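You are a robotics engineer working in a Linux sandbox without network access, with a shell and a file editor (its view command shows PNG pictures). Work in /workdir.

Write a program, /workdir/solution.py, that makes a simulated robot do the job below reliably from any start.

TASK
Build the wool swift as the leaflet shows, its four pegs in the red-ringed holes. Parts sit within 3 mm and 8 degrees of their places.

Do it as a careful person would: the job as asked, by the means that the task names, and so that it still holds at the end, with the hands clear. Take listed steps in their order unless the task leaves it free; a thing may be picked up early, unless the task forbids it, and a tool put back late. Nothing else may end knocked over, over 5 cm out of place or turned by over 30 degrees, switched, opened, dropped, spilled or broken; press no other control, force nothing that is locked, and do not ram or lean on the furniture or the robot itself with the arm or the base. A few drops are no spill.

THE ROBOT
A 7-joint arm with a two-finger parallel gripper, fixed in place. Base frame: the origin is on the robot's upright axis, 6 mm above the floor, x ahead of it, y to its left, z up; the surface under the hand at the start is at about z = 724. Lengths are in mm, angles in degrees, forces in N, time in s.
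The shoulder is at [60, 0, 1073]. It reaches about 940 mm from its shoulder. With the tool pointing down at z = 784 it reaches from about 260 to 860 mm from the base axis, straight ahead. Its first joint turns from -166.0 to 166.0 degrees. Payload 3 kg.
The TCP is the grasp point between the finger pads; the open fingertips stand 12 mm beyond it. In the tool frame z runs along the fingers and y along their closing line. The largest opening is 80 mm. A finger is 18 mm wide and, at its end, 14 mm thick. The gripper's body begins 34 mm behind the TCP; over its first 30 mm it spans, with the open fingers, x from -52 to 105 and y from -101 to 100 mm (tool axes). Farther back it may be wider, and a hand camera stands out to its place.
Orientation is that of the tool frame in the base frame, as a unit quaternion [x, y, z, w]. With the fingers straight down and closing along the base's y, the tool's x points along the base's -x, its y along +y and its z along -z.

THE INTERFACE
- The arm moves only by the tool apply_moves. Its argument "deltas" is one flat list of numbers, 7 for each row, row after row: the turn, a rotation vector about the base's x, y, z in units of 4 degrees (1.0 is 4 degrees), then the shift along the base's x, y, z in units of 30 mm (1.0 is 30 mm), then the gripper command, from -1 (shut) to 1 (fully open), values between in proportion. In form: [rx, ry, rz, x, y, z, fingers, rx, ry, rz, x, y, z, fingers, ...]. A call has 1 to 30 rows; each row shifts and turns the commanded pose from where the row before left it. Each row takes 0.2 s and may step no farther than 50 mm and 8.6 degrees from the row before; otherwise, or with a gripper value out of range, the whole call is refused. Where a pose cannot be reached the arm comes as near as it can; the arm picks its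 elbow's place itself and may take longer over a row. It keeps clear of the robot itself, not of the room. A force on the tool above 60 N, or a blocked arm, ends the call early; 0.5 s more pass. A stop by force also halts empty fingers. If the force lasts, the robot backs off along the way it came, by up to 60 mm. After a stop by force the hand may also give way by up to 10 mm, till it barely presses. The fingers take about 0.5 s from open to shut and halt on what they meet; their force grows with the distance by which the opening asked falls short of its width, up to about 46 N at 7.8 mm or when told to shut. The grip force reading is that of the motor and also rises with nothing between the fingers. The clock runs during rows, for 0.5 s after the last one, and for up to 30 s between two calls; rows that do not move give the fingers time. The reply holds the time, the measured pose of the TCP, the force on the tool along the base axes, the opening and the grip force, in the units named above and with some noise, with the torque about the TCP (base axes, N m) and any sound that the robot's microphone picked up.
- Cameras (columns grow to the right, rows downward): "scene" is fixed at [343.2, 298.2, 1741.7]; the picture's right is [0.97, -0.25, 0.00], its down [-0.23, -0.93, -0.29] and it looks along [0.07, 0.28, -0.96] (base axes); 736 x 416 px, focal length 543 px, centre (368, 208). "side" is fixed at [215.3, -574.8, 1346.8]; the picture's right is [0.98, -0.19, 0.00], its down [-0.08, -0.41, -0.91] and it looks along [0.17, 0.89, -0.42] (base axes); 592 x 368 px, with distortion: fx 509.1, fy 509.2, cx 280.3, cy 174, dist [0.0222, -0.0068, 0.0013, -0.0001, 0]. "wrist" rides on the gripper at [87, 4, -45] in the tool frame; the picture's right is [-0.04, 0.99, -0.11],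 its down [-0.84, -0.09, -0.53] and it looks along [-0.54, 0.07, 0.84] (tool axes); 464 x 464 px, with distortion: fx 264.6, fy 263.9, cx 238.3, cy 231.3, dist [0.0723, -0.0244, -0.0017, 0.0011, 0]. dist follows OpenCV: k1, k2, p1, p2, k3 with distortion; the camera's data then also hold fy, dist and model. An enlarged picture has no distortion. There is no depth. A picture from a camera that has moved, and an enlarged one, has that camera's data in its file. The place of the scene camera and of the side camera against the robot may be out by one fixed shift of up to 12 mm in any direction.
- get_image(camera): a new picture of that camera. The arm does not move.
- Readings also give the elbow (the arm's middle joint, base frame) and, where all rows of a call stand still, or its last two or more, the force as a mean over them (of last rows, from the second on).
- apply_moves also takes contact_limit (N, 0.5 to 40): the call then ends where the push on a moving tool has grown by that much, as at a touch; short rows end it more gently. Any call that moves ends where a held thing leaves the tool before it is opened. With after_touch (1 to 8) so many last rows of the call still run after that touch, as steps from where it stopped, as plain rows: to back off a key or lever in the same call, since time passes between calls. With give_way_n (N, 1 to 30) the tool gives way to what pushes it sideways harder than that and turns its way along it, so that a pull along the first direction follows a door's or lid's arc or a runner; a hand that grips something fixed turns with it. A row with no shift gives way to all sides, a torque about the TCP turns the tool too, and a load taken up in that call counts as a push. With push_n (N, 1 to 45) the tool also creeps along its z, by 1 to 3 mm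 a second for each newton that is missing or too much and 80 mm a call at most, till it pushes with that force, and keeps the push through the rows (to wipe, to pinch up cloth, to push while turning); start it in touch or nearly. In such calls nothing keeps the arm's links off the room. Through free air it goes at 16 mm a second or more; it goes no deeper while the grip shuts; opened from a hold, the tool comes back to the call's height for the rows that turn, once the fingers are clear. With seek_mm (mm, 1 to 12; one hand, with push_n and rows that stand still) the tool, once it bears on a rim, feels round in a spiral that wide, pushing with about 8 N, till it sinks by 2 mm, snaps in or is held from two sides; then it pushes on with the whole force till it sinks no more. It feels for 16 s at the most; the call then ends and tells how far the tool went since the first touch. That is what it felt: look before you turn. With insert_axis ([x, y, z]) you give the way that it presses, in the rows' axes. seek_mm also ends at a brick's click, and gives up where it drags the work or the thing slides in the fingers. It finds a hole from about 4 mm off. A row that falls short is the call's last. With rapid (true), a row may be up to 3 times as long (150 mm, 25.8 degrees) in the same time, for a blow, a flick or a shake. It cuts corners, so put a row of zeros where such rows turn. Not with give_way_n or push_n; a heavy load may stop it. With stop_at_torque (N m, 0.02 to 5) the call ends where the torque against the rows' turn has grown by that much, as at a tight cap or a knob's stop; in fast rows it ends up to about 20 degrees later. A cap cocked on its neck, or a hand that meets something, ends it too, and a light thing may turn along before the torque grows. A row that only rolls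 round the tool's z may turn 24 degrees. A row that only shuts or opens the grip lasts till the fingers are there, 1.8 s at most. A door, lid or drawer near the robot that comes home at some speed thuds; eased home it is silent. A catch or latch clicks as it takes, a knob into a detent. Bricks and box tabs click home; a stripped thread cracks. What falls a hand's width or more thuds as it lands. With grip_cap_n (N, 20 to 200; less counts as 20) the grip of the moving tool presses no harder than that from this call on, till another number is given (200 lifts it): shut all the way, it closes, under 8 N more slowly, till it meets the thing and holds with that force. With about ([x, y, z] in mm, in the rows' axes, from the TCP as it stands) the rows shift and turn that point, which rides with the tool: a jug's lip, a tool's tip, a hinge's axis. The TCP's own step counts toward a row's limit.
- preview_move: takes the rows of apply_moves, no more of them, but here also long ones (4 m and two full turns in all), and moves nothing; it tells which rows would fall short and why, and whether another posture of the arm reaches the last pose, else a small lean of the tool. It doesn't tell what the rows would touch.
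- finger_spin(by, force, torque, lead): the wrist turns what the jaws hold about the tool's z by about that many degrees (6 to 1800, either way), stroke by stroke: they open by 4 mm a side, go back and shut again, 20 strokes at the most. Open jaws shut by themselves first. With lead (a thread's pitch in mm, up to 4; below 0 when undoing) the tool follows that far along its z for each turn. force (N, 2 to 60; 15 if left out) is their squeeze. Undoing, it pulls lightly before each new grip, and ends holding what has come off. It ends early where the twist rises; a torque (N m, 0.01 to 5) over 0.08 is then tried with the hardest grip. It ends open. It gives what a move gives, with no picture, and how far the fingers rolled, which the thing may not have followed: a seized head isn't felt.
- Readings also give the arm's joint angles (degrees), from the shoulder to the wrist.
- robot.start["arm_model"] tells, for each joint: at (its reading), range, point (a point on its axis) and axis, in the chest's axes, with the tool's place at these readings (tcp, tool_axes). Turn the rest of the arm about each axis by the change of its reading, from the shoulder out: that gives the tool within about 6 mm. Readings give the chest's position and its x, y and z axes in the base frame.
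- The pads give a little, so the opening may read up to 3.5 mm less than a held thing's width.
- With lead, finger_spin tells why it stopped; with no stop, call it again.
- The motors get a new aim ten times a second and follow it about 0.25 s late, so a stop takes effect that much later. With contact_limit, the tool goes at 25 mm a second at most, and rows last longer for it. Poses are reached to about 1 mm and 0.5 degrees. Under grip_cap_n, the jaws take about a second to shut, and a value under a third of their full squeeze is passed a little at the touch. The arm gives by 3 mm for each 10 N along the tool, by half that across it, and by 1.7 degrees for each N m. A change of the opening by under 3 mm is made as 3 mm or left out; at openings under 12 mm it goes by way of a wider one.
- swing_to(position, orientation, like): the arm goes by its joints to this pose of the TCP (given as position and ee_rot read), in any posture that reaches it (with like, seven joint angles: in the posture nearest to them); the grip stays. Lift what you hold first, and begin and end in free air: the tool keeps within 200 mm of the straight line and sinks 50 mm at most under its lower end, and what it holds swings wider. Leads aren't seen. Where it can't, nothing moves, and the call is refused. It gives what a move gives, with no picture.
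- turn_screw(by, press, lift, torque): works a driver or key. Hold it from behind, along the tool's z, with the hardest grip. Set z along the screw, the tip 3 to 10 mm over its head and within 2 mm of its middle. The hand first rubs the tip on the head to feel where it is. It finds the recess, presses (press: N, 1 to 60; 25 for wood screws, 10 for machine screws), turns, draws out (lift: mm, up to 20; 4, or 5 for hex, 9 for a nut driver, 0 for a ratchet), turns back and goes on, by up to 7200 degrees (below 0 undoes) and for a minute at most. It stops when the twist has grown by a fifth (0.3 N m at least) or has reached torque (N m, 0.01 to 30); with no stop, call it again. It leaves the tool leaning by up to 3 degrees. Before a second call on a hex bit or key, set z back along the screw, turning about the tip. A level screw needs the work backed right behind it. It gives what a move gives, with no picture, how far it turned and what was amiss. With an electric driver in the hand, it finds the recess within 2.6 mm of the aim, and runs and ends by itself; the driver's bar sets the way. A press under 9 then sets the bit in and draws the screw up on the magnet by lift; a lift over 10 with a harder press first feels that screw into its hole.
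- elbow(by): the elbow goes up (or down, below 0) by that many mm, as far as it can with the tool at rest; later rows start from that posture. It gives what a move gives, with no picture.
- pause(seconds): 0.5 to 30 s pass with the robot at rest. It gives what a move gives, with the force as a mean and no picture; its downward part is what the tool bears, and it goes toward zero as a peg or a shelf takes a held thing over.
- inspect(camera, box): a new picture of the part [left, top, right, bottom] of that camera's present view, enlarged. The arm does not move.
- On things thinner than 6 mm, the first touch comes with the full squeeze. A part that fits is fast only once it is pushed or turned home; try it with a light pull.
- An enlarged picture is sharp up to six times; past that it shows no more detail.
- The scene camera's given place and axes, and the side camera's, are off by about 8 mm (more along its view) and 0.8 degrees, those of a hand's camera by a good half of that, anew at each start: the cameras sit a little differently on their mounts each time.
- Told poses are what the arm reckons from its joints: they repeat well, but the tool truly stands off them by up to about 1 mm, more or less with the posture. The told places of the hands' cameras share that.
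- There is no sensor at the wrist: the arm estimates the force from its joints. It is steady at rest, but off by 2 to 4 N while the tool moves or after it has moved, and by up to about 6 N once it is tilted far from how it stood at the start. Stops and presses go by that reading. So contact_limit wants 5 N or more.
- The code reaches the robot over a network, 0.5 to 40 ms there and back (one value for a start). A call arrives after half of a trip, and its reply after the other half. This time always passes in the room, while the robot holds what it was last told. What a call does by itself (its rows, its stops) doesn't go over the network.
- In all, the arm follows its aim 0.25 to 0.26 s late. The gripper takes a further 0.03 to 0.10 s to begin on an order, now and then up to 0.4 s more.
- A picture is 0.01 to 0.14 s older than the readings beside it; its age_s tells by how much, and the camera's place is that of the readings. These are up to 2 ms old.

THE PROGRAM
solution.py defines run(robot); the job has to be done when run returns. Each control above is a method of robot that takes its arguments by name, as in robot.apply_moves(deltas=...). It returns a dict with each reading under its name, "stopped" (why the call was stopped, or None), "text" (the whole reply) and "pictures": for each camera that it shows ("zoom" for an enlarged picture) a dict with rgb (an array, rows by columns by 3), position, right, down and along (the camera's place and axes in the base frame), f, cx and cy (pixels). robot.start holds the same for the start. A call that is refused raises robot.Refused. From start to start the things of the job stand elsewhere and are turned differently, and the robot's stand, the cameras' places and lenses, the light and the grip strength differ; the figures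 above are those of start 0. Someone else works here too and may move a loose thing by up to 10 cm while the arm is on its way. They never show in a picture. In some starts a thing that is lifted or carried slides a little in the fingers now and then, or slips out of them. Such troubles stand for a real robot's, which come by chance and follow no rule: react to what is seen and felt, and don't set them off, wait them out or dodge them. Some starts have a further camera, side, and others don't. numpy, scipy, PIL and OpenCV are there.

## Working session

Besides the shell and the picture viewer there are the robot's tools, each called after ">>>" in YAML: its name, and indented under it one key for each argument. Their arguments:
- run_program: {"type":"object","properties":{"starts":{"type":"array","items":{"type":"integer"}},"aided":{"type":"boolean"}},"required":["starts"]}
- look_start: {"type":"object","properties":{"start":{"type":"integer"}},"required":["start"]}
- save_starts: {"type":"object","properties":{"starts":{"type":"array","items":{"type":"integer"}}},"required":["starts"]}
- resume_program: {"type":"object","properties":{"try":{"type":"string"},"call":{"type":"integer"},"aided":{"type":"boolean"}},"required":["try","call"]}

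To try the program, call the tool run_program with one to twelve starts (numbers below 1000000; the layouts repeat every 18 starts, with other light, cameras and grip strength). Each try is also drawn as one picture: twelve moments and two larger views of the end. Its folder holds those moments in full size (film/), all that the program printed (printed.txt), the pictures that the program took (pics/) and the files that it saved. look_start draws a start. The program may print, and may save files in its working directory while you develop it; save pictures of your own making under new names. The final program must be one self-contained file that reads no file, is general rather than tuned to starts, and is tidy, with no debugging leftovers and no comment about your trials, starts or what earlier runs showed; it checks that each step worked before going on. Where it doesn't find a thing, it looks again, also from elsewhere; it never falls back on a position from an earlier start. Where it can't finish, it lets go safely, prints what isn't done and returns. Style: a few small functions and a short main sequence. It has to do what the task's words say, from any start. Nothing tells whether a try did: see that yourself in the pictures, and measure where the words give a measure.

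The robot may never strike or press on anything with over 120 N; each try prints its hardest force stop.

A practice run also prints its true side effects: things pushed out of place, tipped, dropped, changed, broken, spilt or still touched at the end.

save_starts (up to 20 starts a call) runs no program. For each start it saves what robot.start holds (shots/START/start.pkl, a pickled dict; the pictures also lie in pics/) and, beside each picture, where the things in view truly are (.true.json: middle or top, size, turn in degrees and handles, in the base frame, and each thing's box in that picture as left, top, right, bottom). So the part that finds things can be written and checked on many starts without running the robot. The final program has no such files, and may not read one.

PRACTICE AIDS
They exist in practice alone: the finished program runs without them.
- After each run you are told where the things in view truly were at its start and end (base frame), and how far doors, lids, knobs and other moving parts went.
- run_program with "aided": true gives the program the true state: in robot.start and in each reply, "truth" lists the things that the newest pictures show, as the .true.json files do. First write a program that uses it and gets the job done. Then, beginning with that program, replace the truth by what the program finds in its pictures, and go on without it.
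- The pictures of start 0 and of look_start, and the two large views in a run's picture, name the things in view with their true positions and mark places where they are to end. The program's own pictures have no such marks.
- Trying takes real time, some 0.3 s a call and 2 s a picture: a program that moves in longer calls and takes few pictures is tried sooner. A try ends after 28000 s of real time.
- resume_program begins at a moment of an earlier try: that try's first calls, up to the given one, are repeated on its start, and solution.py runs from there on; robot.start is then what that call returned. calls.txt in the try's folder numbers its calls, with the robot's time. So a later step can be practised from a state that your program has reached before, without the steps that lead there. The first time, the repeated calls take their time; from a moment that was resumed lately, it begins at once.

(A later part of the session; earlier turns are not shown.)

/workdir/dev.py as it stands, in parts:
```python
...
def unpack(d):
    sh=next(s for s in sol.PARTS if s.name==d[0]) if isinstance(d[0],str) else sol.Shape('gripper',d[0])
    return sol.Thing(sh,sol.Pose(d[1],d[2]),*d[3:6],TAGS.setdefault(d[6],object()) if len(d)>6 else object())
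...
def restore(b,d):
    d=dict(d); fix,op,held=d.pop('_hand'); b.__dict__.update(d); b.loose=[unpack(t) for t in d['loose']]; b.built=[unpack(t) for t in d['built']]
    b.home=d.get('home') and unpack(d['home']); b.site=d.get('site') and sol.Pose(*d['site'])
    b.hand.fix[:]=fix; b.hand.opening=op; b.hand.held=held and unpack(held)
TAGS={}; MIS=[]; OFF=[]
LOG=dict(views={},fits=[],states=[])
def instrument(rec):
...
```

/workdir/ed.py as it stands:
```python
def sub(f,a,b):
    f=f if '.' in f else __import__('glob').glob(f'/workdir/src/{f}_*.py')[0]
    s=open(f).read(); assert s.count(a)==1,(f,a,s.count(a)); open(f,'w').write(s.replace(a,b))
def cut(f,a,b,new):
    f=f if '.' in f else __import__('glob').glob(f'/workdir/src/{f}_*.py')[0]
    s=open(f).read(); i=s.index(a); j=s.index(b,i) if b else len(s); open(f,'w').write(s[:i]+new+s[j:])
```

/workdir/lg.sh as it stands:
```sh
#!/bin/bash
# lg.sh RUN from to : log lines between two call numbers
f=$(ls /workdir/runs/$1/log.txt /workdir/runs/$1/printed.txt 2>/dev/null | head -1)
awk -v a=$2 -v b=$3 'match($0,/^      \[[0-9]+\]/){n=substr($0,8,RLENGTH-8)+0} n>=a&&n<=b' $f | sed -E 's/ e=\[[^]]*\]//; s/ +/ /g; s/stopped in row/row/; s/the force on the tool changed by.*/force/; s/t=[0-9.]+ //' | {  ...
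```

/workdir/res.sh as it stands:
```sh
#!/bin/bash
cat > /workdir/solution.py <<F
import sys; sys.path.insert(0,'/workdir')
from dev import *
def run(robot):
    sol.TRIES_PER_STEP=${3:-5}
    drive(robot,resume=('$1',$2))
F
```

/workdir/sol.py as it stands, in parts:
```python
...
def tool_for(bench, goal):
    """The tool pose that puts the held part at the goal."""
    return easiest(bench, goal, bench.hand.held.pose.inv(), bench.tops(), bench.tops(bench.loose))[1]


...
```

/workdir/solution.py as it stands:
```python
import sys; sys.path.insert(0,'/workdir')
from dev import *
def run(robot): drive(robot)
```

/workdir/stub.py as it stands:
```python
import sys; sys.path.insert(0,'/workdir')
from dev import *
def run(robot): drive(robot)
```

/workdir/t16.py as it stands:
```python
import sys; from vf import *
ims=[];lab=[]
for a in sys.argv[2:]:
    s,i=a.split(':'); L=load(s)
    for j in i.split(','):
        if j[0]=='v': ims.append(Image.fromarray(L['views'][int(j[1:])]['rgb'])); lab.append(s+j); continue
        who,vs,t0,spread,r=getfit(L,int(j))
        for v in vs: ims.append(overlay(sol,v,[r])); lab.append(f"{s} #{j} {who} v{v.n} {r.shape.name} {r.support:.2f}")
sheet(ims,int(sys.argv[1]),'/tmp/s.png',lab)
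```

>>> run_program:
  starts: [303,302]

```text
start 303: the program ran to its end; ended at 483 s after 361 calls; force stops 0; side effects: none; picture: runs/054_start303/film.png
truly, at the start (base frame, mm): 
truly, at the end (base frame, mm): swift base bar middle [299.0, 599.0, 734.0], turned -90.0 degrees; swift cross bar middle [299.0, 599.0, 734.0], turned -180.0 degrees; steel spindle middle [298.0, 599.0, 761.0], turned 11.0 degrees; swift spacer disc middle [299.0, 599.0, 754.0], turned 32.0 degrees; swift arm middle [298.0, 598.0, 772.0], turned -90.0 degrees; swift arm middle [298.0, 598.0, 772.0], turned 180.0 degrees; swift peg middle [433.0, 597.0, 818.0], turned -25.0 degrees; swift peg middle [162.0, 599.0, 818.0], turned -40.0 degrees; swift peg middle [299.0, 734.0, 818.0], turned -34.0 degrees; swift peg middle [297.0, 462.0, 818.0], turned -10.0 degrees
built 10 misfit 0.7 off [1.3] |

start 302: the program ran to its end; ended at 809 s after 528 calls; force stops 0; side effects: none; picture: runs/054_start302/film.png
truly, at the start (base frame, mm): 
truly, at the end (base frame, mm): swift base bar middle [121.0, 579.0, 749.0], turned 50.0 degrees; swift cross bar middle [121.0, 579.0, 749.0], turned -40.0 degrees; steel spindle middle [121.0, 580.0, 777.0], turned 7.0 degrees; swift spacer disc middle [120.0, 580.0, 770.0], turned -151.0 degrees; swift arm middle [121.0, 580.0, 789.0], turned -130.0 degrees; swift arm middle [122.0, 580.0, 789.0], turned -40.0 degrees; swift peg middle [13.0, 671.0, 837.0], turned 23.0 degrees; swift peg middle [30.0, 471.0, 837.0], turned -67.0 degrees; swift peg middle [230.0, 488.0, 837.0], turned -64.0 degrees; swift peg middle [213.0, 687.0, 837.0], turned 14.0 degrees
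built 10 misfit 1.0 off [0.7] | 269:peg slipped | 394:peg slipped
```

```bash
cd /workdir && python - <<'E'
from ed import *
sub('dev.py','b.hand.held=held and unpack(held)\n','b.hand.held=held and unpack(held)\n    if held and not b.home_tool: b.home_tool=sol.tool_for(b,b.home)\n')
E
./res.sh 052_start302 236 9; ./lg.sh 054_start302 0 20 j | cut -c1-150; ./lg.sh 054_start302 82 130 | grep -v find_st| cut -c1-150
```

```text
== call 0: step 0 base bar
 [1] apply n=2 p=[458.7, 18.0, 1079.5] F=[0.0, 0.0, 0.0] w=79.9 j=[2, -27, 0, 144, 0, 62, 2] 
 [2] apply n=6 p=[580.2, 23.3, 1198.0] F=[-1.1, -0.2, 2.1] w=79.9 j=[2, -8, 0, 109, 0, 79, 0] 
 [4] apply n=8 p=[507.2, 265.3, 1198.1] F=[0.6, -0.9, 1.9] w=79.9 j=[16, -8, 14, 109, 2, 79, -2] 
 [6] apply n=8 p=[330.7, 444.5, 1198.2] F=[0.7, -0.3, 0.9] w=79.9 j=[29, -9, 28, 108, 4, 79, -3] 
 [7] swing {'position': [330.7, 444.5, 1198.2], 'orientation': [-0.4891198490463234, 0.872213718544773, 0.0010002450900742808, -0.002000490180148562],
 [9] apply n=8 p=[89.9, 518.7, 1198.2] F=[-1.0, 0.0, 1.5] w=79.9 j=[67, -8, 18, 109, 2, 79, -2] 
 [11] apply n=8 p=[-157.2, 472.4, 1198.7] F=[0.4, -0.6, 1.2] w=79.9 j=[83, -9, 30, 108, 4, 79, -4] 
 [12] swing {'position': [-157.2, 472.4, 1198.7], 'orientation': [0.8417622357478595, -0.5398475146126415, 0.0009997176196530398, 0.0], 'like': [114.6
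 [14] apply n=14 p=[334.6, 309.6, 1185.7] F=[0.0, -0.5, 0.1] w=79.9 j=[79, -30, -24, 128, -12, 79, 11] 
 [16] apply n=13 p=[79.4, 498.9, 859.2] F=[0.4, -0.5, 0.4] w=79.9 j=[99, 13, -10, 138, 5, 29, -3] 
 [17] apply n=2 p=[79.6, 498.9, 859.3] F=[0.3, -0.4, 0.3] w=19.6 j=[99, 13, -10, 138, 5, 29, -3] 
 [18] apply n=4 p=[79.7, 500.1, 765.8] F=[0.3, -0.3, 2.0] w=19.6 j=[97, 28, -8, 135, 11, 18, -8] 
 [19] apply {'contact_limit': 6} n=22 p=[80.1, 499.7, 752.4] F=[1.4, -0.6, 1.1] w=19.6 j=[96, 30, -7, 134, 12, 16, -8] STOP row 8: force
 [20] apply n=2 p=[80.1, 499.4, 756.3] F=[1.0, -0.1, 0.7] w=19.6 j=[96, 29, -7, 135, 11, 16, -8] 
 [83] apply n=10 p=[476.4, 214.6, 949.0] F=[-0.3, -1.9, 1.6] w=79.9 
SITE [120. 580. 740.4] 50.00000000000001 6.4227020850073675 4.325852632522583
 [85] apply n=18 p=[433.7, 474.2, 865.5] F=[0.4, -0.1, 1.2] w=79.9 
 fit#39 sight [86] base bar p=[400.82 500.66 739.84] yaw=141.3 tilsup=0.99 d=[-0. -0.02 0.02] [0. 0. 0.05]
 [87] apply n=2 p=[433.8, 474.1, 865.5] F=[0.5, 0.0, 1.1] w=57.1 
 [88] apply n=3 p=[434.1, 474.1, 789.5] F=[-0.3, 0.8, 1.1] w=57.1 
 [89] apply {'contact_limit': 10} n=10 p=[434.2, 474.4, 754.2] F=[0.1, 0.7, 2.8] w=57.1 
 [90] apply n=2 p=[434.1, 474.4, 754.7] F=[-0.8, 0.9, 2.0] w=44.5 
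 [91] apply {'contact_limit': 20} n=7 p=[434.4, 474.7, 784.8] F=[-0.1, 0.4, -0.1] w=44.5 
 fit#40 fit_ends [92] base bar p=[400.91 501.48 770.18] yaw=141.4 tilsup=0.95 d=[0.35 0.04 0.27] [-0.02 0.06 0.14]
 [93] apply n=3 p=[435.0, 474.6, 825.0] F=[0.3, 0.8, 0.1] w=44.5 
 [94] apply n=30 p=[149.4, 535.0, 825.1] F=[-0.4, 0.5, -1.4] w=44.5 
 [95] apply n=7 p=[92.5, 546.5, 824.8] F=[0.6, -0.1, -0.8] w=44.5 
 [96] apply n=3 p=[92.2, 546.7, 797.0] F=[0.6, 0.0, -1.8] w=44.5 
 fit#41 fit_ends [97] base bar p=[119.73 579.53 782.7 ] yaw=49.9 tilsup=0.86 d=[ 0.04 0.04 -0.06] [ 0.01 0.01 -0.01]
 [98] apply n=5 p=[92.9, 546.7, 761.1] F=[0.7, 0.0, -0.6] w=44.5 
 [99] apply n=2 p=[93.0, 546.8, 761.2] F=[0.7, 0.0, -0.7] w=44.5 
 [100] apply n=2 p=[91.7, 547.7, 760.7] F=[1.2, 0.6, -0.3] w=44.5 
 [101] apply n=2 p=[92.8, 546.6, 761.0] F=[0.1, -0.4, 0.3] w=44.5 
 [102] apply {'contact_limit': 7} n=5 p=[92.7, 547.5, 754.5] F=[-1.1, 1.0, 3.7] w=44.5 
 [103] apply n=2 p=[92.8, 547.5, 754.5] F=[0.1, 0.7, 1.7] w=57.4 
 [104] apply n=7 p=[92.7, 547.2, 794.5] F=[1.0, 0.7, 1.3] w=57.4 
 [105] apply n=2 p=[92.7, 547.2, 794.5] F=[1.0, 0.8, 1.4] w=79.9 
 [106] apply n=3 p=[29.4, 573.4, 834.7] F=[0.4, 0.5, 1.8] w=79.9 
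 [108] apply n=5 p=[129.0, 490.1, 833.9] F=[0.3, -0.8, 1.4] w=79.9 
 fit#42 check_part [107, 109] base bar p=[120.28 580.41 740.43] yaw=49.9 tilsup=0.98 d=[0.49 0.05 0.03] [ 0.37 -0.14 -0.12]
== call 109: step 1 cross bar
 [110] apply n=26 p=[296.7, 679.6, 864.2] F=[0.1, -0.3, 1.7] w=79.9 
 fit#43 sight [111] cross bar p=[257.13 640.4 739.89] yaw=45.5 tilsup=0.98 d=[ 0.18 -0.26 0.05] [ 0. 0. -0.01]
 [112] apply n=2 p=[296.6, 679.7, 864.3] F=[0.0, -0.1, 1.2] w=57.1 
 [113] apply n=3 p=[296.6, 679.9, 789.1] F=[0.3, 1.6, 2.3] w=57.1 
 [114] apply {'contact_limit': 10} n=10 p=[296.4, 680.1, 753.6] F=[0.1, -0.4, 2.6] w=57.1 
 [115] apply n=2 p=[296.4, 680.0, 753.7] F=[0.4, -0.5, 2.7] w=44.5 
 [116] apply {'contact_limit': 20} n=7 p=[296.4, 680.2, 784.3] F=[-0.1, -0.7, -0.8] w=44.5 
 fit#44 fit_ends [117] cross bar p=[256.8 639.94 771.17] yaw=45.4 tilsup=0.97 d=[-0.52 -0. 0.2 ] [ 0.02 -0.25 -0.03]
 [118] apply n=3 p=[296.9, 680.6, 823.7] F=[-0.1, 0.3, -1.2] w=44.5 
 [119] apply n=14 p=[104.7, 679.4, 824.2] F=[0.5, -0.7, -1.8] w=44.5 
 [120] apply n=3 p=[103.9, 679.0, 794.0] F=[0.0, 0.1, -1.2] w=44.5 
 fit#45 fit_ends [121] cross bar p=[146.83 642.86 780.24] yaw=139.8 tilsup=0.93 d=[ 0.17 -0.02 -0.13] [-0.02 -0.28 -0.03]
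 [123] apply n=3 p=[104.1, 678.7, 823.5] F=[0.6, -1.4, -0.4] w=44.5 
 [124] apply n=7 p=[20.2, 579.5, 823.6] F=[0.4, -0.4, 0.4] w=44.5 
 [125] apply n=3 p=[19.6, 579.9, 793.5] F=[-0.4, 0.6, -0.5] w=44.5 
 fit#46 fit_ends [126] cross bar p=[ 62.77 543.96 779.93] yaw=140.1 tilsup=0.90 d=[ 0.04 -0. -0.04] [-0.02 -0.07 -0.02]
 fit#47 refit [122, 127] base bar p=[120.3 580.11 740.3 ] yaw=49.9 tilsup=0.99 d=[-0.21 -0.21 -0.1 ] [-0.03 -0.06 -0.02]
 [128] apply n=2 p=[19.9, 580.2, 810.4] F=[-0.1, 0.4, 0.1] w=44.5 
 [129] apply n=4 p=[77.6, 616.0, 809.9] F=[0.7, 0.8, -1.2] w=44.5 
 [130] apply n=2 p=[77.1, 615.5, 789.1] F=[-0.3, -0.1, -0.6] w=44.5 
 fit#48 fit_ends [131] cross bar p=[120.58 579.77 775.96] yaw=140.2 tilsup=0.96 d=[-0.04 -0.03 0.04] [-0.01 0.11 0.06]
```

>>> resume_program:
  try: "052_start302"
  call: 236

```text
start 302: the program ran to its end; ended at 666 s after 213 calls; force stops 0; side effects: none; picture: runs/055_start302/film.png
truly, at the start (base frame, mm): 
truly, at the end (base frame, mm): swift base bar middle [67.0, 521.0, 749.0], turned 21.0 degrees; swift cross bar middle [67.0, 521.0, 749.0], turned -69.0 degrees; steel spindle middle [67.0, 520.0, 777.0], turned -26.0 degrees; swift spacer disc middle [68.0, 520.0, 770.0], turned 172.0 degrees; swift arm middle [67.0, 520.0, 789.0], turned 83.0 degrees; swift arm middle [67.0, 520.0, 789.0], turned -7.0 degrees; swift peg middle [207.0, 502.0, 837.0], turned 15.0 degrees; swift peg middle [-74.0, 538.0, 836.0], turned -36.0 degrees; swift peg middle [85.0, 660.0, 837.0], turned 72.0 degrees; swift peg middle [49.0, 379.0, 837.0], turned 26.0 degrees
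built 10 misfit 0.9 off [2.9, 0.9] | 350:peg slipped
```

```bash
cd /workdir && cp -r src src_v9 && cp stub.py solution.py
```

```text
(no output)
```

>>> run_program:
  starts: [400,401,402,403,404,405,406,407,408,409,410,411]

```text
start 400: the program ran to its end; ended at 540 s after 379 calls; force stops 0; side effects: none; picture: runs/056_start400/film.png
truly, at the start (base frame, mm): swift base bar middle [306.0, 540.0, 733.0], turned 109.0 degrees; swift cross bar middle [491.0, 625.0, 733.0], turned -67.0 degrees; steel spindle middle [592.0, 242.0, 760.0], turned -46.0 degrees; swift spacer disc middle [569.0, 380.0, 733.0], turned -140.0 degrees; swift arm middle [260.0, 757.0, 732.0], turned 53.0 degrees; swift arm middle [105.0, 786.0, 732.0], turned 42.0 degrees; swift peg middle [635.0, 351.0, 781.0], turned -27.0 degrees; swift peg middle [678.0, 290.0, 781.0], turned -46.0 degrees; swift peg middle [665.0, 380.0, 781.0], turned -54.0 degrees; swift peg middle [717.0, 328.0, 781.0], turned -46.0 degrees
truly, at the end (base frame, mm): swift base bar middle [380.0, 580.0, 733.0], turned 110.0 degrees; swift cross bar middle [380.0, 580.0, 733.0], turned 20.0 degrees; steel spindle middle [380.0, 579.0, 759.0], turned -11.0 degrees; swift spacer disc middle [379.0, 579.0, 752.0], turned -45.0 degrees; swift arm middle [380.0, 579.0, 771.0], turned -70.0 degrees; swift arm middle [380.0, 579.0, 771.0], turned -160.0 degrees; swift peg middle [250.0, 532.0, 818.0], turned 23.0 degrees; swift peg middle [333.0, 709.0, 818.0], turned -9.0 degrees; swift peg middle [510.0, 627.0, 818.0], turned -21.0 degrees; swift peg middle [427.0, 449.0, 818.0], turned -116.0 degrees
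built 10 misfit 1.0 off [0.9] | 97:arm did not get to [513. 573. 737.] (stopped in row 8: force

start 401: the program ran to its end; ended at 521 s after 361 calls; force stops 0; side effects: none; picture: runs/056_start401/film.png
truly, at the start (base frame, mm): swift base bar middle [799.0, -63.0, 746.0], turned 46.0 degrees; swift cross bar middle [717.0, 365.0, 746.0], turned 171.0 degrees; steel spindle middle [568.0, -340.0, 773.0], turned -95.0 degrees; swift spacer disc middle [729.0, -471.0, 746.0], turned -41.0 degrees; swift arm middle [708.0, 264.0, 745.0], turned 7.0 degrees; swift arm middle [481.0, -272.0, 745.0], turned 82.0 degrees; swift peg middle [666.0, -323.0, 793.0], turned -95.0 degrees; swift peg middle [662.0, -373.0, 793.0], turned -95.0 degrees; swift peg middle [719.0, -327.0, 793.0], turned -95.0 degrees; swift peg middle [715.0, -377.0, 793.0], turned -95.0 degrees
truly, at the end (base frame, mm): swift base bar middle [719.0, -79.0, 746.0], turned -50.0 degrees; swift cross bar middle [720.0, -79.0, 746.0], turned 40.0 degrees; steel spindle middle [720.0, -79.0, 772.0], turned -87.0 degrees; swift spacer disc middle [720.0, -78.0, 765.0], turned -122.0 degrees; swift arm middle [720.0, -79.0, 783.0], turned -50.0 degrees; swift arm middle [720.0, -79.0, 783.0], turned -140.0 degrees; swift peg middle [823.0, 9.0, 829.0], turned -54.0 degrees; swift peg middle [617.0, -167.0, 829.0], turned -160.0 degrees; swift peg middle [808.0, -183.0, 829.0], turned -85.0 degrees; swift peg middle [633.0, 25.0, 829.0], turned -115.0 degrees
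built 10 misfit 1.2 off [1.0] |

start 402: the program ran to its end; ended at 485 s after 336 calls; force stops 0; side effects: none; picture: runs/056_start402/film.png
truly, at the start (base frame, mm): 
truly, at the end (base frame, mm): swift base bar middle [381.0, 515.0, 747.0], turned -132.0 degrees; swift cross bar middle [381.0, 515.0, 747.0], turned -42.0 degrees; steel spindle middle [381.0, 515.0, 773.0], turned -7.0 degrees; swift spacer disc middle [381.0, 516.0, 766.0], turned 68.0 degrees; swift arm middle [381.0, 515.0, 785.0], turned 49.0 degrees; swift arm middle [381.0, 514.0, 785.0], turned -40.0 degrees; swift peg middle [486.0, 424.0, 832.0], turned -32.0 degrees; swift peg middle [275.0, 604.0, 832.0], turned -76.0 degrees; swift peg middle [290.0, 409.0, 832.0], turned -17.0 degrees; swift peg middle [471.0, 620.0, 832.0], turned -55.0 degrees
built 10 misfit 0.8 off [0.7] |

start 403: the program ran to its end; ended at 470 s after 328 calls; force stops 0; side effects: none; picture: runs/056_start403/film.png
truly, at the start (base frame, mm): swift base bar middle [369.0, 482.0, 742.0], turned -145.0 degrees; swift cross bar middle [526.0, 295.0, 742.0], turned 59.0 degrees; steel spindle middle [582.0, 178.0, 768.0], turned -51.0 degrees; swift spacer disc middle [595.0, 36.0, 742.0], turned -72.0 degrees; swift arm middle [303.0, 694.0, 741.0], turned 33.0 degrees; swift arm middle [181.0, 757.0, 741.0], turned 44.0 degrees; swift peg middle [642.0, 257.0, 787.0], turned -51.0 degrees; swift peg middle [673.0, 220.0, 787.0], turned -51.0 degrees; swift peg middle [682.0, 290.0, 787.0], turned -51.0 degrees; swift peg middle [713.0, 252.0, 787.0], turned -51.0 degrees; wool swift leaflet middle [643.0, 597.0, 871.0], turned -53.0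 degrees
truly, at the end (base frame, mm): swift base bar middle [369.0, 481.0, 742.0], turned -146.0 degrees; swift cross bar middle [369.0, 482.0, 742.0], turned 124.0 degrees; steel spindle middle [369.0, 481.0, 767.0], turned -21.0 degrees; swift spacer disc middle [369.0, 482.0, 760.0], turned -23.0 degrees; swift arm middle [369.0, 481.0, 778.0], turned 35.0 degrees; swift arm middle [369.0, 481.0, 778.0], turned -56.0 degrees; swift peg middle [443.0, 373.0, 822.0], turned -31.0 degrees; swift peg middle [295.0, 588.0, 822.0], turned -67.0 degrees; swift peg middle [261.0, 406.0, 822.0], turned -17.0 degrees; swift peg middle [476.0, 555.0, 822.0], turned -61.0 degrees
built 10 misfit 0.7 off [1.1] |

start 404: the program ran to its end; ended at 548 s after 373 calls; force stops 0; side effects: none; picture: runs/056_start404/film.png
truly, at the start (base frame, mm): 
truly, at the end (base frame, mm): swift base bar middle [258.0, 579.0, 744.0], turned -40.0 degrees; swift cross bar middle [258.0, 579.0, 744.0], turned -130.0 degrees; steel spindle middle [259.0, 579.0, 770.0], turned -7.0 degrees; swift spacer disc middle [258.0, 578.0, 763.0], turned 74.0 degrees; swift arm middle [259.0, 579.0, 782.0], turned -41.0 degrees; swift arm middle [259.0, 579.0, 782.0], turned -131.0 degrees; swift peg middle [363.0, 488.0, 829.0], turned 11.0 degrees; swift peg middle [154.0, 670.0, 829.0], turned 15.0 degrees; swift peg middle [350.0, 684.0, 828.0], turned -21.0 degrees; swift peg middle [168.0, 475.0, 830.0], turned -82.0 degrees
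built 10 misfit 1.1 off [2.3, 2.2, 0.9] |

start 405: the program ran to its end; ended at 524 s after 364 calls; force stops 0; side effects: none; picture: runs/056_start405/film.png
truly, at the start (base frame, mm): 
truly, at the end (base frame, mm): swift base bar middle [658.0, -19.0, 744.0], turned -50.0 degrees; swift cross bar middle [658.0, -19.0, 744.0], turned -141.0 degrees; steel spindle middle [658.0, -18.0, 771.0], turned -62.0 degrees; swift spacer disc middle [658.0, -18.0, 764.0], turned 41.0 degrees; swift arm middle [657.0, -18.0, 783.0], turned -50.0 degrees; swift arm middle [657.0, -18.0, 783.0], turned -140.0 degrees; swift peg middle [762.0, 70.0, 829.0], turned -62.0 degrees; swift peg middle [552.0, -106.0, 829.0], turned -160.0 degrees; swift peg middle [745.0, -123.0, 829.0], turned -86.0 degrees; swift peg middle [569.0, 87.0, 829.0], turned -116.0 degrees
built 10 misfit 0.7 off [1.6] |

start 406: the program ran to its end; ended at 541 s after 369 calls; force stops 0; side effects: none; picture: runs/056_start406/film.png
truly, at the start (base frame, mm): 
truly, at the end (base frame, mm): swift base bar middle [280.0, 599.0, 744.0], turned -80.0 degrees; swift cross bar middle [280.0, 599.0, 744.0], turned 10.0 degrees; steel spindle middle [279.0, 598.0, 772.0], turned 1.0 degrees; swift spacer disc middle [280.0, 599.0, 765.0], turned -165.0 degrees; swift arm middle [280.0, 598.0, 784.0], turned -80.0 degrees; swift arm middle [280.0, 598.0, 784.0], turned -170.0 degrees; swift peg middle [256.0, 739.0, 832.0], turned 60.0 degrees; swift peg middle [304.0, 458.0, 832.0], turned -15.0 degrees; swift peg middle [420.0, 622.0, 832.0], turned -16.0 degrees; swift peg middle [139.0, 574.0, 832.0], turned -75.0 degrees
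built 10 misfit 0.8 off [0.4] |

start 407: the program ran to its end; ended at 696 s after 449 calls; force stops 1, the hardest at 82 N; side effects: none; picture: runs/056_start407/film.png
truly, at the start (base frame, mm): 
truly, at the end (base frame, mm): swift base bar middle [321.0, 600.0, 737.0], turned -150.0 degrees; swift cross bar middle [321.0, 600.0, 737.0], turned 120.0 degrees; steel spindle middle [614.0, 321.0, 731.0], turned -121.0 degrees; swift spacer disc middle [322.0, 600.0, 757.0], turned 30.0 degrees; swift arm middle [322.0, 599.0, 777.0], turned 30.0 degrees; swift arm middle [322.0, 600.0, 777.0], turned -60.0 degrees; swift peg middle [393.0, 475.0, 825.0], turned -11.0 degrees; swift peg middle [249.0, 724.0, 825.0], turned -86.0 degrees; swift peg middle [446.0, 672.0, 826.0], turned 42.0 degrees; swift peg middle [198.0, 527.0, 825.0], turned -25.0 degrees
built 10 misfit 1.2 off [1.9, 1.1] | 172:spacer disc has shifted in fingers | 173:spacer disc does not lie in fingers as it should | 176:arm did not get to [600. 330. 771.] (None) | 179:arm did not get to [600. 330. 771.] (None) | 183:arm did not get to [600. 330. 771.] (None) | 186:arm did not get to [600. 330. 771.] (None) | 189:arm did not get to [600. 330. 771.] (None) | 194:arm did not get to [600. 330. 759.] (None) | 196:spacer disc slipped

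start 408: the program ran to its end; ended at 474 s after 335 calls; force stops 0; side effects: none; picture: runs/056_start408/film.png
truly, at the start (base frame, mm): 
truly, at the end (base frame, mm): swift base bar middle [380.0, 497.0, 742.0], turned 27.0 degrees; swift cross bar middle [380.0, 497.0, 742.0], turned 117.0 degrees; steel spindle middle [379.0, 497.0, 767.0], turned -16.0 degrees; swift spacer disc middle [380.0, 497.0, 760.0], turned 43.0 degrees; swift arm middle [379.0, 496.0, 778.0], turned 27.0 degrees; swift arm middle [379.0, 496.0, 778.0], turned -63.0 degrees; swift peg middle [263.0, 437.0, 823.0], turned 39.0 degrees; swift peg middle [320.0, 612.0, 822.0], turned 28.0 degrees; swift peg middle [495.0, 556.0, 823.0], turned -38.0 degrees; swift peg middle [439.0, 379.0, 822.0], turned -34.0 degrees
built 10 misfit 0.6 off [1.2] |

start 409: the program ran to its end; ended at 530 s after 368 calls; force stops 0; side effects: none; picture: runs/056_start409/film.png
truly, at the start (base frame, mm): 
truly, at the end (base frame, mm): swift base bar middle [401.0, 559.0, 741.0], turned -180.0 degrees; swift cross bar middle [401.0, 559.0, 741.0], turned -90.0 degrees; steel spindle middle [400.0, 559.0, 770.0], turned -11.0 degrees; swift spacer disc middle [401.0, 559.0, 762.0], turned 72.0 degrees; swift arm middle [400.0, 558.0, 783.0], turned 0.0 degrees; swift arm middle [400.0, 559.0, 783.0], turned -90.0 degrees; swift peg middle [401.0, 411.0, 833.0], turned -19.0 degrees; swift peg middle [399.0, 707.0, 833.0], turned -79.0 degrees; swift peg middle [252.0, 558.0, 833.0], turned -11.0 degrees; swift peg middle [548.0, 560.0, 833.0], turned -56.0 degrees
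built 10 misfit 1.1 off [1.1] |

start 410: the program ran to its end; ended at 512 s after 357 calls; force stops 0; side effects: none; picture: runs/056_start410/film.png
truly, at the start (base frame, mm): 
truly, at the end (base frame, mm): swift base bar middle [120.0, 581.0, 749.0], turned 50.0 degrees; swift cross bar middle [120.0, 581.0, 749.0], turned -40.0 degrees; steel spindle middle [120.0, 581.0, 777.0], turned 9.0 degrees; swift spacer disc middle [121.0, 581.0, 770.0], turned -151.0 degrees; swift arm middle [120.0, 581.0, 789.0], turned -130.0 degrees; swift arm middle [121.0, 581.0, 789.0], turned -40.0 degrees; swift peg middle [230.0, 490.0, 837.0], turned 8.0 degrees; swift peg middle [12.0, 672.0, 837.0], turned -67.0 degrees; swift peg middle [211.0, 690.0, 837.0], turned 59.0 degrees; swift peg middle [29.0, 473.0, 837.0], turned 33.0 degrees
built 10 misfit 0.8 off [0.5] |

start 411: the program ran to its end; ended at 493 s after 360 calls; force stops 0; side effects: none; picture: runs/056_start411/film.png
truly, at the start (base frame, mm): 
truly, at the end (base frame, mm): swift base bar middle [300.0, 601.0, 734.0], turned -90.0 degrees; swift cross bar middle [300.0, 601.0, 734.0], turned -180.0 degrees; steel spindle middle [300.0, 601.0, 761.0], turned 12.0 degrees; swift spacer disc middle [300.0, 601.0, 754.0], turned 32.0 degrees; swift arm middle [300.0, 601.0, 772.0], turned -90.0 degrees; swift arm middle [300.0, 601.0, 772.0], turned 1.0 degrees; swift peg middle [436.0, 603.0, 818.0], turned -24.0 degrees; swift peg middle [164.0, 599.0, 818.0], turned -40.0 degrees; swift peg middle [299.0, 737.0, 818.0], turned -39.0 degrees; swift peg middle [301.0, 466.0, 818.0], turned 6.0 degrees
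built 10 misfit 0.8 off [0.6] | 135:spindle has shifted in fingers
```

```bash
cd /workdir && ./lg.sh 056_start407 158 197 | cut -c1-165; grep -E 'seat .*spindle' runs/056_start407/log.txt | cut -c1-150; python t16.py 3 056_start407:v163,v169,v173,v175,v178,v193
```

```text
 [159] apply n=2 p=[600.7, 330.4, 810.2] F=[-0.3, 1.0, 0.9] w=57.4 
 [160] apply n=2 p=[600.6, 330.6, 785.6] F=[0.1, 1.4, 0.3] w=57.4 
 [161] apply {'contact_limit': 10} n=10 p=[600.0, 330.5, 750.1] F=[-0.2, 0.6, -0.6] w=57.4 
 [162] apply n=2 p=[600.0, 330.5, 750.1] F=[-0.1, 0.6, -0.6] w=43.1 
 [163] apply {'contact_limit': 20} n=7 p=[600.4, 330.6, 779.8] F=[0.6, 1.1, -0.5] w=43.1 
 fit#60 fit_ends [164] spacer disc p=[601.06 330.46 756.23] yaw=-30.0 tilsup=0.72 d=[ 0.25 0.42 -0.47] [-0.07 -0.03 0. ]
 fit#61 fit_ends [164] spacer disc p=[601.1 330.44 756.2 ] yaw=-30.0 tilsup=0.73 d=[0.29 0.42 0.5 ] [-0.07 -0.1 0. ]
 fit#62 fit_ends [164] spacer disc p=[601.12 330.43 756.19] yaw=-30.0 tilsup=0.72 d=[0.31 0.42 7.49] [-0.03 -0.12 -0. ]
 fit#63 fit_ends [164] spacer disc p=[601.72 330.44 740.72] yaw=-30.0 tilsup=0.20 d=[0.83 0.73 0.02] [ 1.08 -1.46 0.01]
 [165] apply n=18 p=[386.1, 619.7, 843.1] F=[-1.4, -0.2, -0.1] w=42.7 
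 [167] apply n=7 p=[255.7, 618.8, 843.1] F=[-0.7, -0.3, -0.3] w=42.7 
 fit#64 refit [166, 168] base bar p=[320.66 599.69 726.21] yaw=30.3 tilsup=0.91 d=[-0. 0.03 -0.49] [-0.02 0. -0. ]
 fit#65 refit [166, 168] cross bar p=[320.48 599.59 726.24] yaw=120.3 tilsup=1.00 d=[-0. 0.21 -0.46] [ 0.04 0.02 -0.01]
 fit#66 seat [166, 168] spindle p=[320.29 599.5 729.76] yaw=30.3 tilsup=0.88 d=[-0.21 0.02 -0. ] [ 0.04 -0.23 -0. ]
 [169] apply n=4 p=[320.7, 598.6, 839.0] F=[0.5, -0.2, -0.2] w=42.7 
 fit#67 fit_ends [170] spacer disc p=[320.38 599.3 812.95] yaw=90.5 tilsup=0.75 d=[-0.1 0.09 -2.37] [ 0.05 0.01 -0. ]
 fit#68 fit_ends [170] spacer disc p=[320.37 599.33 812.93] yaw=90.5 tilsup=0.74 d=[-0.08 0.11 -1.39] [ 0.15 -0.01 -0. ]
 fit#69 fit_ends [170] spacer disc p=[320.37 599.35 812.92] yaw=90.5 tilsup=0.74 d=[-0.08 0.12 5.6 ] [ 0.15 -0.04 0. ]
 fit#70 fit_ends [170] spacer disc p=[320.34 599.31 802.69] yaw=90.5 tilsup=0.22 d=[-0.11 0.15 3.37] [ 0.2 0.51 -0.01]
 [171] apply n=2 p=[320.6, 598.8, 828.8] F=[0.7, -0.4, -0.1] w=42.7 
 [172] apply {'contact_limit': 7} n=30 p=[320.5, 598.9, 804.8] F=[-0.2, 0.4, -0.2] w=6.6 STOP row 13: the held thing left the tool; the commanded pose is 
Setback: the spacer disc has shifted in the fingers
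== call 172: step 3 spacer disc
 fit#71 fit_ends [173] spacer disc p=[320.18 600.55 780.47] yaw=90.5 tilsup=0.13 d=[ 0.86 -0. 1.82] [0. 0.02 0. ]
 fit#72 fit_ends [173] spacer disc p=[320.36 591.16 778.92] yaw=90.4 tilsup=0.21 d=[-8.54 -0.1 1.32] [-0.11 -5.25 -0.05]
 fit#73 fit_ends [173] spacer disc p=[320.58 598.2 765.89] yaw=90.5 tilsup=0.23 d=[-1.53 -0.39 -4.75] [-0.49 -1.52 -0.04]
 fit#74 fit_ends [173] spacer disc p=[320.61 599.45 762.8 ] yaw=90.5 tilsup=0.27 d=[-0.26 -0.42 0.15] [-0.49 2.44 0.01]
Setback: the spacer disc does not lie in the fingers as it should
== call 173: step 3 spacer disc
 [174] apply n=3 p=[320.2, 598.3, 840.7] F=[0.6, 0.5, -0.3] w=6.6 
 [175] apply n=18 p=[599.2, 329.6, 840.7] F=[-0.5, 1.6, -0.3] w=6.8 
 [176] apply n=4 p=[606.1, 334.4, 800.8] F=[-2.6, -0.1, 54.6] w=6.6 
Setback: the arm did not get to [600. 330. 771.] (None)
== call 176: step 3 spacer disc
 [177] apply n=8 p=[598.7, 329.8, 1047.1] F=[-1.2, 1.2, -1.1] w=6.8 
 [178] swing {'position': [598.7, 329.8, 1047.1], 'orientation': [0.2549854662426244, 0.9669448857122268, 0.0, 0.0], 'like': [31.470840651096186, 0, 0, 110, 0, 70, 6
 [179] apply n=13 p=[605.6, 334.3, 800.6] F=[-3.3, -2.4, 56.2] w=6.6 
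Setback: the arm did not get to [600. 330. 771.] (None)
 [180] apply n=3 p=[608.1, 335.4, 800.2] F=[-0.6, 0.1, 2.8] w=7.0 STOP row 2: the force on the tool passed its limit at 82 N (the ['stops so far: 1, the hardest at 8
Setback: the arm did not get to [600. 330. 771.] (row 2: the force on the tool passed its limit at 82 N (the readings are from after the stop); the commanded pose is
== call 180: step 3 spacer disc
 [181] apply n=8 p=[606.9, 334.6, 1076.2] F=[-0.6, 0.2, -0.6] w=7.0 ['stops so far: 1, the hardest at 82 N']
 [182] swing {'position': [606.9, 334.6, 1076.2], 'orientation': [0.2580361275869703, 0.9661352684070285, 0.0, 0.0], 'like': [31.454133170677366, 0, 0, 110, 0, 70, 6
 [183] apply n=14 p=[606.2, 334.5, 799.5] F=[-2.6, -1.1, 51.4] w=7.0 ['stops so far: 1, the hardest at 82 N']
Setback: the arm did not get to [600. 330. 771.] (None)
== call 183: step 3 spacer disc
 [184] apply n=8 p=[599.0, 330.2, 1048.9] F=[0.4, 1.0, -0.3] w=7.0 ['stops so far: 1, the hardest at 82 N']
 [185] swing {'position': [599.0, 330.2, 1048.9], 'orientation': [0.2580361275869703, 0.9661352684070285, 0.0, 0.0], 'like': [31.487565971708293, 0, 0, 110, 0, 70, 6
 [186] apply n=13 p=[607.8, 333.3, 798.5] F=[-2.0, -2.7, 49.1] w=7.0 ['stops so far: 1, the hardest at 82 N']
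Setback: the arm did not get to [600. 330. 771.] (None)
== call 186: step 3 spacer disc
 [187] apply n=8 p=[599.8, 330.1, 1048.3] F=[0.1, -0.2, -0.3] w=7.0 ['stops so far: 1, the hardest at 82 N']
 [188] swing {'position': [599.8, 330.1, 1048.3], 'orientation': [0.2580361275869704, 0.9661352684070285, 0.0, 0.0], 'like': [31.44201254149191, 0, 0, 110, 0, 70, 61
 [189] apply n=13 p=[607.5, 332.2, 796.2] F=[2.4, -1.4, 36.1] w=7.5 ['stops so far: 1, the hardest at 82 N']
Setback: the arm did not get to [600. 330. 771.] (None)
== call 189: step 3 spacer disc
 [190] apply n=9 p=[599.5, 330.1, 1052.5] F=[0.5, 0.8, 0.4] w=7.0 ['stops so far: 1, the hardest at 82 N']
 [191] swing {'position': [599.5, 330.1, 1052.5], 'orientation': [0.2580361275869703, 0.9661352684070285, 0.0, 0.0], 'like': [31.456187052905207, 0, 0, 110, 0, 70, 6
 [192] apply n=13 p=[599.3, 329.8, 771.9] F=[0.1, 1.2, 1.8] w=7.0 ['stops so far: 1, the hardest at 82 N']
 fit#75 fit_ends [193] spacer disc p=[601.23 328.69 749.27] yaw=-30.1 tilsup=0.17 d=[ 1.75 -0.15 2.98] [ 0.02 0.01 -0. ]
 fit#76 fit_ends [193] spacer disc p=[605.82 326.25 746.71] yaw=-30.1 tilsup=0.23 d=[6.95 0.04 1.44] [ 0.02 0.35 -0. ]
 fit#77 fit_ends [193] spacer disc p=[598.02 331.82 741.99] yaw=-30.1 tilsup=0.14 d=[-2.6 0.94 3.7 ] [ 1.43 0.93 -0. ]
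 fit#78 fit_ends [193] spacer disc p=[597.48 330.42 730.37] yaw=-30.1 tilsup=0.12 d=[-2.35 -0.53 0.07] [-0.66 0.84 0.01]
 [194] apply n=3 p=[600.2, 330.3, 763.1] F=[0.3, 0.8, 7.5] w=7.0 ['stops so far: 1, the hardest at 82 N']
Setback: the arm did not get to [600. 330. 759.] (None)
 [195] apply n=2 p=[599.3, 329.9, 766.8] F=[0.1, 1.4, -1.0] w=7.0 ['stops so far: 1, the hardest at 82 N']
Setback: the arm did not get to [600. 330. 771.] (None)
== call 195: step 3 spacer disc
 [196] apply n=9 p=[598.7, 329.5, 1076.4] F=[-0.1, 0.7, -0.8] w=0.0 STOP row 9: the held thing left the tool; the commanded pose is ['heard: thud', 'stops so far: 1,
Setback: the spacer disc slipped out of the fingers
== call 196: step 3 spacer disc
 [197] apply n=2 p=[598.8, 329.6, 1076.5] F=[0.0, 0.7, -0.8] w=0.0 ['stops so far: 1, the hardest at 82 N']
   fit#66 seat [166, 168] spindle p=[320.29 599.5  729.76] yaw=30.3 tilt=0.2 sup=0.88 d=[-0.21  0.02 -0.  ] [ 0.04 -0.23 -0.  ]
   fit#586 seat [244, 246] spindle p=[320.57 599.26 729.71] yaw=30.2 tilt=2.8 sup=0.22 d=[-0.37  0.09 -0.05] [-0.8 -2.7  0. ]
   fit#600 seat [272, 277] spindle p=[320.66 599.12 729.75] yaw=30.1 tilt=0.9 sup=0.31 d=[-0.06 -0.03 -0.01] [ 0.26 -0.81  0.  ]Traceback (most recent call last):
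  File "/workdir/t16.py", line 6, in <module>
    if j[0]=='v': ims.append(Image.fromarray(L['views'][int(j[1:])]['rgb'])); lab.append(s+j); continue
                                             ~~~~~~~~~~^^^^^^^^^^^^
KeyError: 163
```

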